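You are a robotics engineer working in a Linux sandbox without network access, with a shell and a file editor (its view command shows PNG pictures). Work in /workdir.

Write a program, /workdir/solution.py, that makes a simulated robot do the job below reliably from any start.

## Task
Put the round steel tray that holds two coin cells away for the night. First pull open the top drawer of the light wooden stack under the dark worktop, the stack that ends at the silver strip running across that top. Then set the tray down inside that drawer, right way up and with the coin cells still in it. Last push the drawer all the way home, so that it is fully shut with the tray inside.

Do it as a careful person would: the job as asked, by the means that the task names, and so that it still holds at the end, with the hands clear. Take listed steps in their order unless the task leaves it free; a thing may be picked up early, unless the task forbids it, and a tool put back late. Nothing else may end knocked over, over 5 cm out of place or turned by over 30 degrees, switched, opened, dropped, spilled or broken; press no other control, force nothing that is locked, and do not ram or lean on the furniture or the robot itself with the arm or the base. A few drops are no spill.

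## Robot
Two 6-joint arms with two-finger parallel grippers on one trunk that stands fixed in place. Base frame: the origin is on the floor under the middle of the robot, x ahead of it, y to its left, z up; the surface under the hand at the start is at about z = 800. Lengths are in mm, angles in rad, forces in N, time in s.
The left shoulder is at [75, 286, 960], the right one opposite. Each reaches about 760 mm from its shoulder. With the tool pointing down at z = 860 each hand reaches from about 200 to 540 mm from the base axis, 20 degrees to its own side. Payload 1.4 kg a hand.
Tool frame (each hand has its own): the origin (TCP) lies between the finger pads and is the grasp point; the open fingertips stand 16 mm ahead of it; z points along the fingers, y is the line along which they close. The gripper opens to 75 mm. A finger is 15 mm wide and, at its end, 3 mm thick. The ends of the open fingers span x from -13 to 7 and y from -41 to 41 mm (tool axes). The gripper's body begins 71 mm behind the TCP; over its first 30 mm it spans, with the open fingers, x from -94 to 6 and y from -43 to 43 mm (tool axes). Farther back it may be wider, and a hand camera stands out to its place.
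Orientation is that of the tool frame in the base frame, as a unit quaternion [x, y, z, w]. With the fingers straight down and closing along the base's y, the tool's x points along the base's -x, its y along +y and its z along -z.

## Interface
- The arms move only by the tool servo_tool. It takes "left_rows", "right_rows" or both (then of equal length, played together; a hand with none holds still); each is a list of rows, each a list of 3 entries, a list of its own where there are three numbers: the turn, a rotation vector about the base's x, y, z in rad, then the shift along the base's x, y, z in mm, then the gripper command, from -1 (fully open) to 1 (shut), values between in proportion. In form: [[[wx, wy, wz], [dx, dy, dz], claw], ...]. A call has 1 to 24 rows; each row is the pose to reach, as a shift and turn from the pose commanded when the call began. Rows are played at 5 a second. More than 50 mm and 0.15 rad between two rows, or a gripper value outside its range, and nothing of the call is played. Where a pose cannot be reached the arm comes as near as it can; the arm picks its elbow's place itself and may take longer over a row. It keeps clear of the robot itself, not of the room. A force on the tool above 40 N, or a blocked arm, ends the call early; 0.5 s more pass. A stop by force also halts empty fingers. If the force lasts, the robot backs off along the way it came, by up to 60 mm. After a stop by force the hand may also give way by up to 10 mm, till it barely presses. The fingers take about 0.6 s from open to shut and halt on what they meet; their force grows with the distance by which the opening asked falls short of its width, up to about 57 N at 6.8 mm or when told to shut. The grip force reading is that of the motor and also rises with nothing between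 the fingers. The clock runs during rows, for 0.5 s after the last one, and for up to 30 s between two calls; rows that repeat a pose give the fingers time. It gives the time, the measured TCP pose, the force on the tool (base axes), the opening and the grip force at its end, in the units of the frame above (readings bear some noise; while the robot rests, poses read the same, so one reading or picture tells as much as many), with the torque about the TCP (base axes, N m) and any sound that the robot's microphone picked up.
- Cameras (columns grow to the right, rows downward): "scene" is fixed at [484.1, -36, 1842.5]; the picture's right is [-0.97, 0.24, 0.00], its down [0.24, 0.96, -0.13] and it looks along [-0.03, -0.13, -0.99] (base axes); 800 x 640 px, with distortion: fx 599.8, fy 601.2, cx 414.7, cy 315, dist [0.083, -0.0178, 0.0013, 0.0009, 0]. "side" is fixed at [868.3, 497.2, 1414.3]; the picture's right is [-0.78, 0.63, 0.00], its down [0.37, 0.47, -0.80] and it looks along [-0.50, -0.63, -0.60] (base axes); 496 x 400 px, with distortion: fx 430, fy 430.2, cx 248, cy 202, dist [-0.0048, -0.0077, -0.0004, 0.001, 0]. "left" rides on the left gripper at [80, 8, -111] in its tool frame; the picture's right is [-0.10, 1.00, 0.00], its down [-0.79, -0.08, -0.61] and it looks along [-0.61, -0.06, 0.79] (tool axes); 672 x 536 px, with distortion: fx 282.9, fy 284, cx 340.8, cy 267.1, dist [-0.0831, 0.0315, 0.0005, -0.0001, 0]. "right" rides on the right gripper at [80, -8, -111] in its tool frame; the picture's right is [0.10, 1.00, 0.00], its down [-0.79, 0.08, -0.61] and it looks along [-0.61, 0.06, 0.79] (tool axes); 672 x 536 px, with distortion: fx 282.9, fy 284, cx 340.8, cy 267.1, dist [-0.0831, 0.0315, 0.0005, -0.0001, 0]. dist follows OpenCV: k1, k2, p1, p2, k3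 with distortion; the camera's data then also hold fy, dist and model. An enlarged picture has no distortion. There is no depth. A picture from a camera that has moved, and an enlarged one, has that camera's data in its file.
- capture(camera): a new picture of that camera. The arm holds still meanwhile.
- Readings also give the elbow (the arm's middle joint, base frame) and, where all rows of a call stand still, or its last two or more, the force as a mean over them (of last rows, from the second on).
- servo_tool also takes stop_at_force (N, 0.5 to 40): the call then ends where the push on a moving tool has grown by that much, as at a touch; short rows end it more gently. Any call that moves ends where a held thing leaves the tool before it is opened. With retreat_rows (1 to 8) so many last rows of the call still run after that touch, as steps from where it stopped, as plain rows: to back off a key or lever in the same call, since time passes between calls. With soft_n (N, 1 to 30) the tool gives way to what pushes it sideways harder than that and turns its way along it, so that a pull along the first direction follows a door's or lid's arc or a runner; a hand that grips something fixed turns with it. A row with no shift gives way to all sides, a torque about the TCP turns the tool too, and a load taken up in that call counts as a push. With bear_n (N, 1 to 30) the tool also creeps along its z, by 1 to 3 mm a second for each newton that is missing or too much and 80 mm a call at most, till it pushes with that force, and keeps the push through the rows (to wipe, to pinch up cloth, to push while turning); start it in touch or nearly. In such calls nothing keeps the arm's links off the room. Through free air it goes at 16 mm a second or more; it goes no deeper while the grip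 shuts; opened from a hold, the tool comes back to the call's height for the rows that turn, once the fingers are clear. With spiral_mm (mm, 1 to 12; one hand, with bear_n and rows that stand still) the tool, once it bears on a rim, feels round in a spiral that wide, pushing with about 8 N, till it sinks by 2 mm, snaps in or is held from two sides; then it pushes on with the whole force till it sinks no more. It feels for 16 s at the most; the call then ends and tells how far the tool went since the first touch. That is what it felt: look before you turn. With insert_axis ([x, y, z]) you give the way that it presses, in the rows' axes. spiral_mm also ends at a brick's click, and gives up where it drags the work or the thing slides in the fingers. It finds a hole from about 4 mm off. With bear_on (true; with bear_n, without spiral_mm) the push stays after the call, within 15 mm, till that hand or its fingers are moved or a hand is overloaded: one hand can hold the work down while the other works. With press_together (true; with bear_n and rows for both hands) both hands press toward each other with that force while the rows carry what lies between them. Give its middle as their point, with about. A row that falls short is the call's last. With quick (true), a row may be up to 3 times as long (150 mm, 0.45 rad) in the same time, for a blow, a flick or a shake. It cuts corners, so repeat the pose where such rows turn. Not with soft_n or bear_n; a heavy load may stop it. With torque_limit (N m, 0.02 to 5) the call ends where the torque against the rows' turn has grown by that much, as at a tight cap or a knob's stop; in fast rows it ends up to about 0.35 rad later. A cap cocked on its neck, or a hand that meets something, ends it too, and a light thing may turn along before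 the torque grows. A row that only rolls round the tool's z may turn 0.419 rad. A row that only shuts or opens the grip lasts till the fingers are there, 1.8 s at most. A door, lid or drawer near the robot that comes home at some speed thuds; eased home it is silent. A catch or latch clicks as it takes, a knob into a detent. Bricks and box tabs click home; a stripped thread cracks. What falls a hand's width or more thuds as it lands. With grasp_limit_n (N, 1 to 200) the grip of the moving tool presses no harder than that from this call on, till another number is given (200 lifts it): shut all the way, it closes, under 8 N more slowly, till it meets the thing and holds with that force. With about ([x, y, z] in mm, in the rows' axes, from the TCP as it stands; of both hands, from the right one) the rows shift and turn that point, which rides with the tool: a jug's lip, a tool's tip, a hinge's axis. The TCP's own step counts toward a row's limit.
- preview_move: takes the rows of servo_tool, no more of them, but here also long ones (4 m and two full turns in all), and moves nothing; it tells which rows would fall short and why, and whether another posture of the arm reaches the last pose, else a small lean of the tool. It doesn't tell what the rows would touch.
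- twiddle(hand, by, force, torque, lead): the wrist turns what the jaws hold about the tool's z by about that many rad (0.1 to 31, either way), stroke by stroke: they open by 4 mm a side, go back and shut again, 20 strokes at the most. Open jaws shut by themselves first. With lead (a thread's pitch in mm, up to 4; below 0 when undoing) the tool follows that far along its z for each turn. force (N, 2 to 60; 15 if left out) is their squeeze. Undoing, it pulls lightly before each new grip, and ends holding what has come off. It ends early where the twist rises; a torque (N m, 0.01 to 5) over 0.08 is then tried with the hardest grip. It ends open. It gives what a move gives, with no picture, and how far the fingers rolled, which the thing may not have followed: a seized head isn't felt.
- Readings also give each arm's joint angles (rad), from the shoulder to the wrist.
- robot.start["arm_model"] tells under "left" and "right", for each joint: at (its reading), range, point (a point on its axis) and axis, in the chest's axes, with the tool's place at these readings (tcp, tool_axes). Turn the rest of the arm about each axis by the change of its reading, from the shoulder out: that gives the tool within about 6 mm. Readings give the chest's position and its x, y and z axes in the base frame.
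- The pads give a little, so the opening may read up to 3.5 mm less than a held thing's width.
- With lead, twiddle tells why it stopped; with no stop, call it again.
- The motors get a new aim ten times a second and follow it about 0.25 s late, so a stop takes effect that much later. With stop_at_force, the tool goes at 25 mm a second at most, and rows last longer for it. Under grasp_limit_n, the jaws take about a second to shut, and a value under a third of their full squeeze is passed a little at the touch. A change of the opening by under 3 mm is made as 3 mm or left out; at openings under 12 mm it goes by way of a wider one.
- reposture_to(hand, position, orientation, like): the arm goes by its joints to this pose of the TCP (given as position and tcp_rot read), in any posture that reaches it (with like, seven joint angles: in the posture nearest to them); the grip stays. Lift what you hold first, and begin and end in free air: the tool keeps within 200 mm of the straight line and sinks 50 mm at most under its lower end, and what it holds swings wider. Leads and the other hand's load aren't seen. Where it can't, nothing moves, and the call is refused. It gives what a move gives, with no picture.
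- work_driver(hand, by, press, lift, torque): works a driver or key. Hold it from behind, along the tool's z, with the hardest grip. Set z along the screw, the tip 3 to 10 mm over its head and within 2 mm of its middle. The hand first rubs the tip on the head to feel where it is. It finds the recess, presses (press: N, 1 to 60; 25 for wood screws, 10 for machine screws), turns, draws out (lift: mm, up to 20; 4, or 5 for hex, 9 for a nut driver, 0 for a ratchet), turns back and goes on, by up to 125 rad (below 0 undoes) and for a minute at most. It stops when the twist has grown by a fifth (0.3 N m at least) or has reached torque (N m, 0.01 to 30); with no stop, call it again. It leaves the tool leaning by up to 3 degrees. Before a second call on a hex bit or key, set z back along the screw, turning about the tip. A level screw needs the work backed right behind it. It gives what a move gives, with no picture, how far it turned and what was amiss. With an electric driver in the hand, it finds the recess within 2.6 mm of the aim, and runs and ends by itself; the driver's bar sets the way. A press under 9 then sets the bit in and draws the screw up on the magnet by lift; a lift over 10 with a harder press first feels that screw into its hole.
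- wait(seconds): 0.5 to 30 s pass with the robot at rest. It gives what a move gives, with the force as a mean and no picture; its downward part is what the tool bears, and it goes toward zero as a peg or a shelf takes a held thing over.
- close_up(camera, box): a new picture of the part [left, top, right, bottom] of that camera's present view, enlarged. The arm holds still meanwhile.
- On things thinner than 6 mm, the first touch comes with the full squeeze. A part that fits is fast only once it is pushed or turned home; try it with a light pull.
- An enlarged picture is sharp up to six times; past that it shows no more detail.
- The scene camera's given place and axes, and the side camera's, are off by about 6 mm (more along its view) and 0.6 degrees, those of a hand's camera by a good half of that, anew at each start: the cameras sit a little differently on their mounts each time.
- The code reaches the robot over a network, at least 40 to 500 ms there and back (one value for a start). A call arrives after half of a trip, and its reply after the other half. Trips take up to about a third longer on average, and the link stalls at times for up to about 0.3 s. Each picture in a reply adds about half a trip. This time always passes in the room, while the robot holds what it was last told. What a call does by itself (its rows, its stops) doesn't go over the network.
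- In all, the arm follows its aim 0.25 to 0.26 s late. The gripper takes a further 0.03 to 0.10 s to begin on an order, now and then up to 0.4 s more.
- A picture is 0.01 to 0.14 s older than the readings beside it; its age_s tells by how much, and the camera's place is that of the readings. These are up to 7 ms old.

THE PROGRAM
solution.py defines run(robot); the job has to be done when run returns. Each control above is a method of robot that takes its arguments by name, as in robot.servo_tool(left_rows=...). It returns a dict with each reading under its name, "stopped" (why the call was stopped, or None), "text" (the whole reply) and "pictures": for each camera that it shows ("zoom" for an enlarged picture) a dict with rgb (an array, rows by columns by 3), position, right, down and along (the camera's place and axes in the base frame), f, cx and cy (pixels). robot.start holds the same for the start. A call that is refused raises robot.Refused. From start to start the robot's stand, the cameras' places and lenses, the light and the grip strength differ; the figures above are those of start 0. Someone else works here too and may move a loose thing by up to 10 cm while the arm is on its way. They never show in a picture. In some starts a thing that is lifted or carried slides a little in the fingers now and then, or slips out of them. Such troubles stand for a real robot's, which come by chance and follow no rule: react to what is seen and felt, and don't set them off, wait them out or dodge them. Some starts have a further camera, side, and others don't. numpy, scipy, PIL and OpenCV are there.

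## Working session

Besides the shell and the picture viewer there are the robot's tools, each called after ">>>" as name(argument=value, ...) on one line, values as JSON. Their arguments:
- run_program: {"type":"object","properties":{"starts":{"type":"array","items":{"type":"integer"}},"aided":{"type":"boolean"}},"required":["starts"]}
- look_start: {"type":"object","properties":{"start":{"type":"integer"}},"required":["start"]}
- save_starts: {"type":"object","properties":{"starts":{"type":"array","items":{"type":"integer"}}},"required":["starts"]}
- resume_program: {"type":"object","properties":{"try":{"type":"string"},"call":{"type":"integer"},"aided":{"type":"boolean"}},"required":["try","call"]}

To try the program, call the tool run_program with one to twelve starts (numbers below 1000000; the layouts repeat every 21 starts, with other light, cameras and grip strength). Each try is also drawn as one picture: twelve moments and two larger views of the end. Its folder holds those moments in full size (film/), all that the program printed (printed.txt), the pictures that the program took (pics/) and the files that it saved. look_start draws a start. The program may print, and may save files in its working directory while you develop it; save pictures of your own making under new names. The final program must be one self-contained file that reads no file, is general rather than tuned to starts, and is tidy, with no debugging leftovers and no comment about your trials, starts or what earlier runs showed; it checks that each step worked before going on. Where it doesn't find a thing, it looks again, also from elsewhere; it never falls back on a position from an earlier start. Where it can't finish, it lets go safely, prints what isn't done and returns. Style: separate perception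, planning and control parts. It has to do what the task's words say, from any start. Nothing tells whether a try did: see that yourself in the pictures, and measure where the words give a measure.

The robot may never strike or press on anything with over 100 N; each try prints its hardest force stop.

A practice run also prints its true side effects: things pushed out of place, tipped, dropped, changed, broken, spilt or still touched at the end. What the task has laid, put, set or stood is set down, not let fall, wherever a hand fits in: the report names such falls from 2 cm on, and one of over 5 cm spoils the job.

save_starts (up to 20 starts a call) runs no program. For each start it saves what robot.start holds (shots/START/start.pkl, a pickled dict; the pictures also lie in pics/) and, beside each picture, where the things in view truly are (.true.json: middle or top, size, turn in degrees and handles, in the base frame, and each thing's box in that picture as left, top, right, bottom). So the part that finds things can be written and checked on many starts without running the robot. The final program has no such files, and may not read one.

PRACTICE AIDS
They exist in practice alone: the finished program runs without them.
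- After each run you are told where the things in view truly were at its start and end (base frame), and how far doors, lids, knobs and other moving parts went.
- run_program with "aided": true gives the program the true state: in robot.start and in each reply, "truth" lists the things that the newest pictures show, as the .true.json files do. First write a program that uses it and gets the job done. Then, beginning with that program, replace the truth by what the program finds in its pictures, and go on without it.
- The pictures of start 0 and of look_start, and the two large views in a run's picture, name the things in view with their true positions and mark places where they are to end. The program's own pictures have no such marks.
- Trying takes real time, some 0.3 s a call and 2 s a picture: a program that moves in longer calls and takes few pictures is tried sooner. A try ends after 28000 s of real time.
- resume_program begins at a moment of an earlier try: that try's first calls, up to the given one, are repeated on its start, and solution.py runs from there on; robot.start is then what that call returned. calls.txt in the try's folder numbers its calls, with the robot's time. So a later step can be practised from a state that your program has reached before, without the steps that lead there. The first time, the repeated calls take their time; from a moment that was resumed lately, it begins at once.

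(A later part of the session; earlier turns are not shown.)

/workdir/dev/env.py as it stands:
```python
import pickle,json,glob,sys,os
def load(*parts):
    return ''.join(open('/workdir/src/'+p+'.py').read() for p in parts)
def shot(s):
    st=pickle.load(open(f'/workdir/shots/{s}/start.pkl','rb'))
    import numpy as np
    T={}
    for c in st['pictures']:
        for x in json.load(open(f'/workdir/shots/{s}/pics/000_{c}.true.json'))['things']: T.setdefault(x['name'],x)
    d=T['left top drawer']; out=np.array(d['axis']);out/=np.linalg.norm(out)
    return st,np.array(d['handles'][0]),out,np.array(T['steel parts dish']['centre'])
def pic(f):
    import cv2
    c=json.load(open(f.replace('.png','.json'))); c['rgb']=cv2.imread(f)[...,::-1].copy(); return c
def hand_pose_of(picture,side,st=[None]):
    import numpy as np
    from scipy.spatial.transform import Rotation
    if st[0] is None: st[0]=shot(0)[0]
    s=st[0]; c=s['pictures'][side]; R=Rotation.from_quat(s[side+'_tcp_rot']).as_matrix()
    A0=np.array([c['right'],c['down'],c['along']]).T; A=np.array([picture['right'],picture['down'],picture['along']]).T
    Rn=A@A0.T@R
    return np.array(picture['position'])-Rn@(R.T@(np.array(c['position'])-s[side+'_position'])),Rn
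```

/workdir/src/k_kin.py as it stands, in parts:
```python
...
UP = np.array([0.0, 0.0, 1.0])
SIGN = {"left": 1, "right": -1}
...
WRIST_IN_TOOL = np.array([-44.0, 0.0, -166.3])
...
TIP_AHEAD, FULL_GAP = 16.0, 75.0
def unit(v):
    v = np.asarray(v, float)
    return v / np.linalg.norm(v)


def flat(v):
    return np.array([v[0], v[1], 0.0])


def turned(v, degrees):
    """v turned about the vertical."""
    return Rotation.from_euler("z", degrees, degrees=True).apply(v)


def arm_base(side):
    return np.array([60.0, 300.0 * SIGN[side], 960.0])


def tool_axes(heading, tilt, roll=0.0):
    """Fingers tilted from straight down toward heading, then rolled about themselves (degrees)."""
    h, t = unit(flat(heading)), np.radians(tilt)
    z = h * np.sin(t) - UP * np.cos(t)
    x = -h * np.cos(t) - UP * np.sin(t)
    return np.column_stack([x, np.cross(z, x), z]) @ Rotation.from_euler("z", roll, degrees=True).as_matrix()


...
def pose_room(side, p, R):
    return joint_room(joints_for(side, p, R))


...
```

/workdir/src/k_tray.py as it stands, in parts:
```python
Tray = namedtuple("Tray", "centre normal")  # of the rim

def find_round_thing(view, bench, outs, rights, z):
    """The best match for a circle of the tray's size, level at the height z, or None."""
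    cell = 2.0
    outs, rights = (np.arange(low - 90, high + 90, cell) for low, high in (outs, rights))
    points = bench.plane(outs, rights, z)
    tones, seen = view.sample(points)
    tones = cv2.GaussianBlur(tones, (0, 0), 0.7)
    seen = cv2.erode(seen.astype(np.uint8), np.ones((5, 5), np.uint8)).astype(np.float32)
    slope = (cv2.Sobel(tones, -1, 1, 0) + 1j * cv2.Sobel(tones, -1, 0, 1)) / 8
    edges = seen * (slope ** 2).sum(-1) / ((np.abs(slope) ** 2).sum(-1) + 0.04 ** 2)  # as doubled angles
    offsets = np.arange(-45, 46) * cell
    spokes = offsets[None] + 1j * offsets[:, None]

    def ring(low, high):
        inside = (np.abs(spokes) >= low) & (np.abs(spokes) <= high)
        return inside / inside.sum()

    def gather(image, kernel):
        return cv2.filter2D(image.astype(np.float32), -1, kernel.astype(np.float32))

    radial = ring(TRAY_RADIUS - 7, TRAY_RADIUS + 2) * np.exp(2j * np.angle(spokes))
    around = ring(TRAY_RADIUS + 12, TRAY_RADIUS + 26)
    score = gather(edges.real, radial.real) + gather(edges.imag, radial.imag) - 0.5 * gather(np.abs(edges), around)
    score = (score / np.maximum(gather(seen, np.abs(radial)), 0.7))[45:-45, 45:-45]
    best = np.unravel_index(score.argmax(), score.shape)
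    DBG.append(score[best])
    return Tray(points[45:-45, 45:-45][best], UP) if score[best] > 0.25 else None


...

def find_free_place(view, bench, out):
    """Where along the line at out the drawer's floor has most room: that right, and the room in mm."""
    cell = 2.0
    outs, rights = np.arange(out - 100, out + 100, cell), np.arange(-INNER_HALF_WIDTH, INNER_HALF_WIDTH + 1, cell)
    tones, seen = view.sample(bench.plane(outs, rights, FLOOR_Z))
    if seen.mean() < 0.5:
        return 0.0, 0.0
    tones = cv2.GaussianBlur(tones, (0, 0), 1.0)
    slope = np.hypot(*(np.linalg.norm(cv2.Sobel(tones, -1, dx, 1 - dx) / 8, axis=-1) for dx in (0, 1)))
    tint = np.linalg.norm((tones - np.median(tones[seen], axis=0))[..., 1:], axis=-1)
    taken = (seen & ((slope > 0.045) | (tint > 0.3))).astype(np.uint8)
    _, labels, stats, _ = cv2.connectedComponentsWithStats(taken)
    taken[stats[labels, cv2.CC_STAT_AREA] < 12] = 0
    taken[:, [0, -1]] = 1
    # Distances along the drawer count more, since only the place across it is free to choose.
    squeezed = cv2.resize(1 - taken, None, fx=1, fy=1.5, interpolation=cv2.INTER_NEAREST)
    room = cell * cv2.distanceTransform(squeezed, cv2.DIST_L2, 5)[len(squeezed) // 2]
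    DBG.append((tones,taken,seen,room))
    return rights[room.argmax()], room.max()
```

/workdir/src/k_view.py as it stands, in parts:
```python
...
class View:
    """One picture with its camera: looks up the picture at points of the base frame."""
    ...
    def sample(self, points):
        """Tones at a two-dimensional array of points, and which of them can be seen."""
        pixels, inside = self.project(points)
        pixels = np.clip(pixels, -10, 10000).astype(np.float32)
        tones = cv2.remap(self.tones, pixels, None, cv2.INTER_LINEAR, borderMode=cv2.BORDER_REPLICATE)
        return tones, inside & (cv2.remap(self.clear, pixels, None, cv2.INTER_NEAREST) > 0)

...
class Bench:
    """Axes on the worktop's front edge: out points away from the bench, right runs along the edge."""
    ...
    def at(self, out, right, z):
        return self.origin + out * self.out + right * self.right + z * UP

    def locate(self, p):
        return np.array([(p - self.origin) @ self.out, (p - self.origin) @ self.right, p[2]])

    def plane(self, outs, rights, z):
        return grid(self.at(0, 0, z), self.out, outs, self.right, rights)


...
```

View /workdir/pics/m.png

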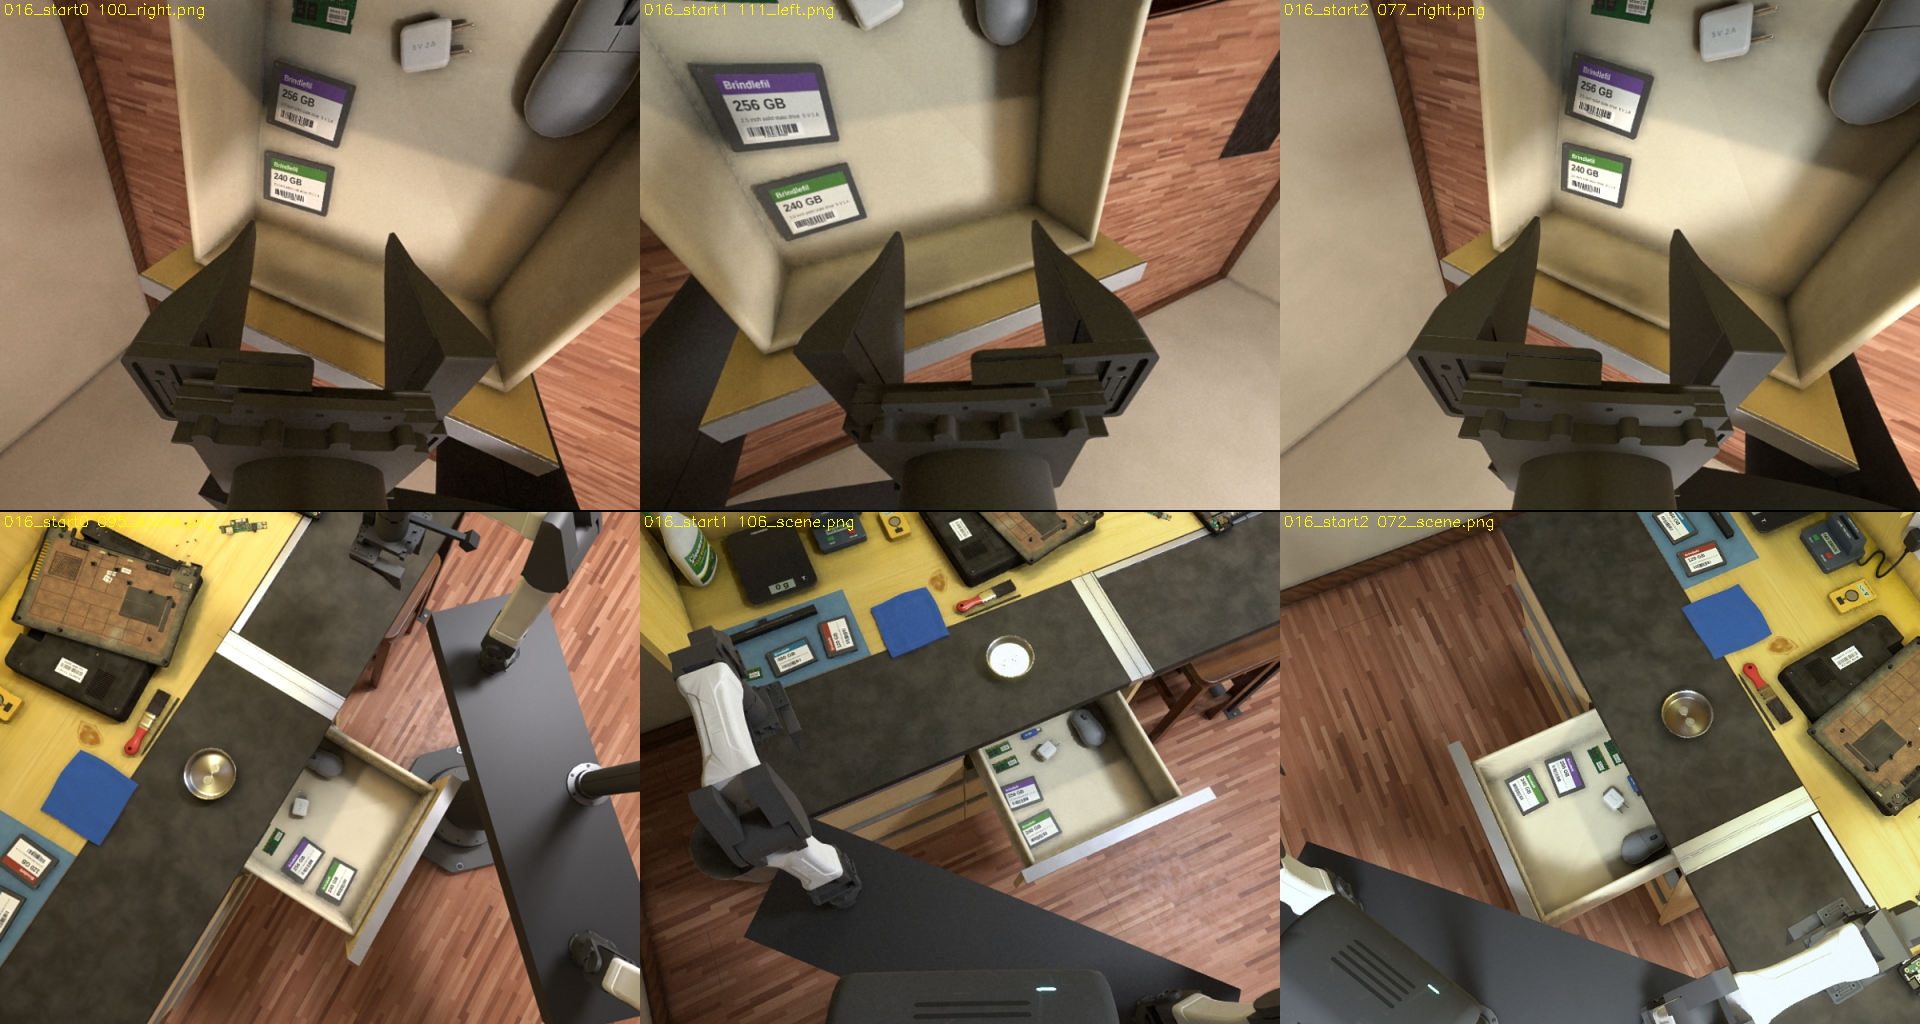

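```bash
cd /workdir; cp -r src dev/src_016
cat > src/k_const.py <<'EOF'
# The bench and the tray (mm); left and right as for someone who faces the bench.
WORKTOP_Z, WORKTOP_UNDERSIDE_Z, WORKTOP_DEPTH = 800.0, 769.0, 300.0
STRIP_FROM_MIDDLE = 190.0  # from the drawer's middle to the left side of the strip
LIP_Z, LIP_HEIGHT, LIP_OVERHANG = 749.0, 18.0, 14.4  # the pull along the top of the drawer's front
LIP_SPAN = WORKTOP_Z - LIP_Z
INNER_HALF_WIDTH, FRONT_THICKNESS, FLOOR_Z = 183.0, 45.0, 590.0
AJAR, WIDE_OPEN = 75.0, 340.0  # the drawer is pulled out in two strokes
TRAY_RADIUS, TRAY_FOOT_RADIUS, TRAY_HEIGHT = 54.5, 43.0, 30.0
TRAY_FLARE = 22.0  # of its wall, in degrees
TRAY_WEIGHT = 3.3  # N


EOF
python3 - <<'EOF'
p='/workdir/src/k_tray.py'; s=open(p).read()
i=s.index('def find_free_place')
s=s[:i]+'''def find_free_place(view, bench, out, limits):
    """The right, within limits, with most room on the drawer's floor at out; None if the tray fits nowhere."""
    cell = 2.0
    outs, rights = np.arange(out - 100, out + 100, cell), np.arange(-INNER_HALF_WIDTH, INNER_HALF_WIDTH + 1, cell)
    tones, seen = view.sample(bench.plane(outs, rights, FLOOR_Z))
    if seen.mean() < 0.7:
        return None
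    tones = cv2.GaussianBlur(tones, (0, 0), 1.0)
    slope = np.hypot(*(np.linalg.norm(cv2.Sobel(tones, -1, dx, 1 - dx) / 8, axis=-1) for dx in (0, 1)))
    tint = np.linalg.norm((tones - np.median(tones[seen], axis=0))[..., 1:], axis=-1)
    taken = (seen & ((slope > 0.045) | (tint > 0.3))).astype(np.uint8)
    _, labels, stats, _ = cv2.connectedComponentsWithStats(taken)
    taken[stats[labels, cv2.CC_STAT_AREA] < 12] = 0
    taken[:, [0, -1]] = 1
    # Distances along the drawer count more, since only the place across it is free to choose.
    stretched = cv2.resize(1 - taken, None, fx=1, fy=1.5, interpolation=cv2.INTER_NEAREST)
    room = cell * cv2.distanceTransform(stretched, cv2.DIST_L2, 5)[len(stretched) // 2]
    room[(rights < limits[0]) | (rights > limits[1])] = 0
    DBG.append((tones,taken,seen,room)); note('room',room.max(),rights[room.argmax()])
    return rights[room.argmax()] if room.max() > TRAY_FOOT_RADIUS + 5 else None


'''
s=s.replace('def find_round_thing(view, bench, outs, rights, z):','def find_round_thing(view, bench, outs, rights, z, least=0.25):').replace('score[best] > 0.25','score[best] > least')
open(p,'w').write(s)
EOF
cat > src/k_plan.py <<'EOF'
# ---------------------------------------------------------------- planning

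Spot = namedtuple("Spot", "side right way")  # on the lip; way is 1 if it lies right of the arm, else -1
HELD_RIM = np.array([5.0, 50.5, 1.0])  # the TCP from the rim's centre: along the rim, toward it, and down
HAND_TO_WALL = 112.0  # the room that the leaning hand needs beside the TCP in the drawer


def park_pose(side):
    p = np.array([230.0, 480.0 * SIGN[side], 1000.0])
    return p, tool_axes(p - arm_base(side), 0)


def lookout_pose(side, inward):
    heading = turned([1.0, 0, 0], -SIGN[side] * inward)
    return arm_base(side) + 380 * heading + 80 * UP, tool_axes(heading, 30)


def front_axes(bench, spot, yaw=10, pitch=-8):
    """Fingers toward the drawer's front, one above the other."""
    return tool_axes(turned(-bench.out, -spot.way * yaw), 90 + pitch, 90 * spot.way)


def lower_tip(R, gap):
    """The lower fingertip in tool axes."""
    return np.array([0.0, -np.sign(R[2, 1]) * gap / 2, TIP_AHEAD])


def reaches_front(bench, spot, R, nearest, farthest):
    """Whether the fingertips can be anywhere between these distances in front of the shut drawer."""
    places = [bench.at(out, spot.right, LIP_Z) - R @ lower_tip(R, LIP_HEIGHT)
              for out in np.linspace(nearest, farthest, 7)]
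    clear_of_trunk = all((p + R @ WRIST_IN_TOOL)[0] > 220 for p in places)
    return clear_of_trunk and all(pose_room(spot.side, p, R) > 0.05 for p in places)


def plan_long_stroke(bench, spot):
    """The most level and square yaw and pitch that last from ajar to wide open, or None."""
    leans = sorted(product(range(5, -21, -5), range(-4, -26, -2)), key=lean_cost)
    return next((lean for lean in leans
                 if reaches_front(bench, spot, front_axes(bench, spot, *lean), AJAR - 35, WIDE_OPEN + 20)), None)


def lean_cost(lean):
    return 0.3 * abs(lean[0]) + abs(lean[1])


def choose_spot(bench):
    """The arm and the spot on the lip that suit both strokes best, or None."""
    options = []
    for side, right in product(SIGN, range(-150, 151, 30)):
        spot = Spot(side, right, 1 if right > bench.locate(arm_base(side))[1] else -1)
        lean = reaches_front(bench, spot, front_axes(bench, spot), -35, AJAR) and plan_long_stroke(bench, spot)
        if lean:
            options.append((lean_cost(lean) + 0.01 * abs(right), spot))
    return min(options)[1] if options else None


def plan_push(bench, spot, opening):
    """The orientation with which the drawer can be pushed all the way, or None."""
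    choices = (front_axes(bench, spot, 5, pitch) for pitch in range(-12, -46, -3))
    return next((R for R in choices if reaches_front(bench, spot, R, -30, opening + 30)), None)


def rim_grasp(tray, heading, tilt, roll):
    """The pose that pinches the tray's wall on the near side, with the tray lying toward heading."""
    R = tool_axes(heading, tilt, roll)
    inward = unit(heading - (heading @ tray.normal) * tray.normal)
    return tray.centre + HELD_RIM[0] * R[:, 0] - HELD_RIM[1] * inward - HELD_RIM[2] * tray.normal, R


def backed_off(pose, distance):
    return pose[0] - distance * pose[1][:, 2], pose[1]


def across_drawer(bench, side):
    """Heading across the drawer away from the arm, and the roll that has the camera on the bench's side."""
    heading = -np.sign(bench.locate(arm_base(side))[1]) * bench.right
    return heading, min((90, -90), key=lambda roll: tool_axes(heading, TRAY_FLARE, roll)[:, 0] @ bench.out)


def plan_grasp(bench, side, tray):
    """The rim grasp on the worktop with the least tilt that the arm reaches, or None."""
    roll = across_drawer(bench, side)[1]
    for tilt, swerve in product(np.arange(TRAY_FLARE, 59, 3), (0, 15, -15)):
        pose = rim_grasp(tray, turned(unit(flat(tray.centre - arm_base(side))), swerve), tilt, roll)
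        if all(pose_room(side, *backed_off(pose, distance)) > 0.03 for distance in (0, 60)):
            return pose
    return None


def plan_place(bench, side, tray):
    """The rim grasp of a tray in the drawer, the hand lying along the drawer, or None."""
    heading, roll = across_drawer(bench, side)
    for swerve in (0, 8, -8, 16, -16, 24, -24):
        p, R = rim_grasp(tray, turned(heading, swerve), TRAY_FLARE, roll)
        if all(pose_room(side, p + rise * UP, R) > 0.08 for rise in (-10, 130, 260)):
            return p, R
    return None


def drawer_middle(opening):
    """The out at which the hand has the same room toward the drawer's front and the worktop."""
    return (opening - FRONT_THICKNESS) / 2 + 4


def place_limits(bench, side):
    """The rights between which the tray can be set down with the hand clear of the drawer's sides."""
    shift = HELD_RIM[1] * (across_drawer(bench, side)[0] @ bench.right)
    return np.clip(shift + np.array([-1, 1]) * (INNER_HALF_WIDTH - HAND_TO_WALL), -70, 70)


def stowed_tray(bench, opening, right):
    return Tray(bench.at(drawer_middle(opening), right, FLOOR_Z + TRAY_HEIGHT), UP)


def choose_carrier(bench, tray, opening):
    """The nearest arm that reaches both the tray and the inside of the drawer, or None."""
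    for side in sorted(SIGN, key=lambda s: np.linalg.norm(tray.centre - arm_base(s))):
        if plan_grasp(bench, side, tray) and plan_place(bench, side, stowed_tray(bench, opening, 0)):
            return side
    return None


EOF
cat > dev/t_plan.py <<'EOF'
import sys,time; sys.path.insert(0,'/workdir/dev')
from env import *
DBG=[]
def note(*a): print(*a)
exec(load('head','k_const','k_kin','k_view','k_tray','k_plan'))
np.set_printoptions(precision=2,suppress=True)
for s in (0,1,2):
    st,H,out,dish=shot(s)
    for d in (-35,-18,0,18,35):
        b=Bench(H+(2+d)*out,out); t=time.time()
        spot=choose_spot(b); t=time.time()-t
        if spot is None: print(s,d,None); continue
        R=plan_push(b,spot,345)
        side=choose_carrier(b,Tray(dish+15*UP,UP),340)
        lim=side and place_limits(b,side)
        print(s,d,spot,plan_long_stroke(b,spot),[plan_long_stroke(Bench(b.at(e,0,0),out),spot) for e in (-25,25)],'push',None if R is None else round(np.degrees(np.arcsin(R[2,2]))),'%.2fs'%t,side,lim,side and [plan_place(b,side,stowed_tray(b,340,r)) is not None for r in lim])
    b=Bench(H+2*out,out)
    print('  moved:',[(lambda t,sd: sd and (sd[0],round(np.degrees(np.arccos(-plan_grasp(b,sd,t)[1][2,2])))))(t:=Tray(dish+15*UP+100*turned(out,a),UP),choose_carrier(b,t,340)) for a in range(0,360,30)])
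    f=sorted(glob.glob(f'/workdir/runs/016_start{s}/pics/*_scene.png'))[-1]
    find_free_place(View(pic(f)),b,drawer_middle(320),place_limits(b,choose_carrier(b,Tray(dish+15*UP,UP),340)))
EOF
python3 dev/t_plan.py
```

```text
0 -35 Spot(side='left', right=-90, way=-1) (-20, -8) [(-15, -12), (-20, -10)] push None 0.18s right [-70.   20.5] [True, True]
0 -18 Spot(side='left', right=-150, way=-1) (-20, -4) [(-10, -10), (-20, -4)] push -21 0.17s right [-70.   20.5] [True, True]
0 0 Spot(side='left', right=-150, way=-1) (-20, -4) [(-15, -6), (-15, -6)] push -18 0.16s right [-70.   20.5] [True, True]
0 18 Spot(side='left', right=-150, way=-1) (-20, -4) [(-20, -4), (-15, -6)] push -18 0.11s right [-70.   20.5] [True, True]
0 35 Spot(side='left', right=-150, way=-1) (-15, -6) [(-20, -4), (-20, -4)] push -21 0.08s right [-70.   20.5] [True, True]
  moved: [('r', 22), ('r', 22), ('r', 22), ('r', 22), ('r', 22), ('r', 25), ('r', 37), ('r', 46), ('r', 46), ('r', 43), ('r', 31), ('r', 22)]
room 87.968994 15.0
1 -35 Spot(side='right', right=120, way=1) (-10, -4) [(-5, -6), (-10, -4)] push -12 0.11s left [-20.5  70. ] [True, True]
1 -18 Spot(side='right', right=150, way=1) (-5, -4) [(-5, -4), (-5, -4)] push -12 0.06s left [-20.5  70. ] [True, True]
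1 0 Spot(side='right', right=150, way=1) (-5, -4) [(-5, -4), (-5, -4)] push -12 0.05s left [-20.5  70. ] [True, True]
1 18 Spot(side='right', right=150, way=1) (-5, -4) [(-5, -4), (0, -6)] push -12 0.04s left [-20.5  70. ] [True, True]
1 35 Spot(side='right', right=150, way=1) (0, -6) [(-5, -4), (-5, -4)] push -12 0.03s left [-20.5  70. ] [True, True]
  moved: [('l', 22), ('l', 22), ('l', 25), ('l', 34), ('l', 37), ('l', 37), ('l', 28), ('l', 22), ('l', 22), ('l', 22), ('l', 22), ('l', 22)]
room 89.93799 7.0
2 -35 Spot(side='left', right=-150, way=-1) (-20, -4) [(-20, -4), (-15, -6)] push -18 0.13s right [-70.   20.5] [True, True]
2 -18 Spot(side='left', right=-150, way=-1) (-15, -6) [(-20, -4), (-20, -4)] push -21 0.09s right [-70.   20.5] [True, True]
2 0 Spot(side='left', right=-150, way=-1) (-15, -6) [(-15, -6), (-15, -6)] push -21 0.07s right [-70.   20.5] [True, True]
2 18 Spot(side='left', right=-150, way=-1) (-20, -4) [(-15, -6), (-15, -6)] push -18 0.05s right [-70.   20.5] [True, True]
2 35 None
  moved: [('r', 22), ('r', 22), ('r', 22), ('r', 22), ('r', 22), ('r', 22), ('r', 28), ('r', 37), ('r', 37), ('r', 34), ('r', 25), ('r', 22)]
room 87.15039 15.0
```

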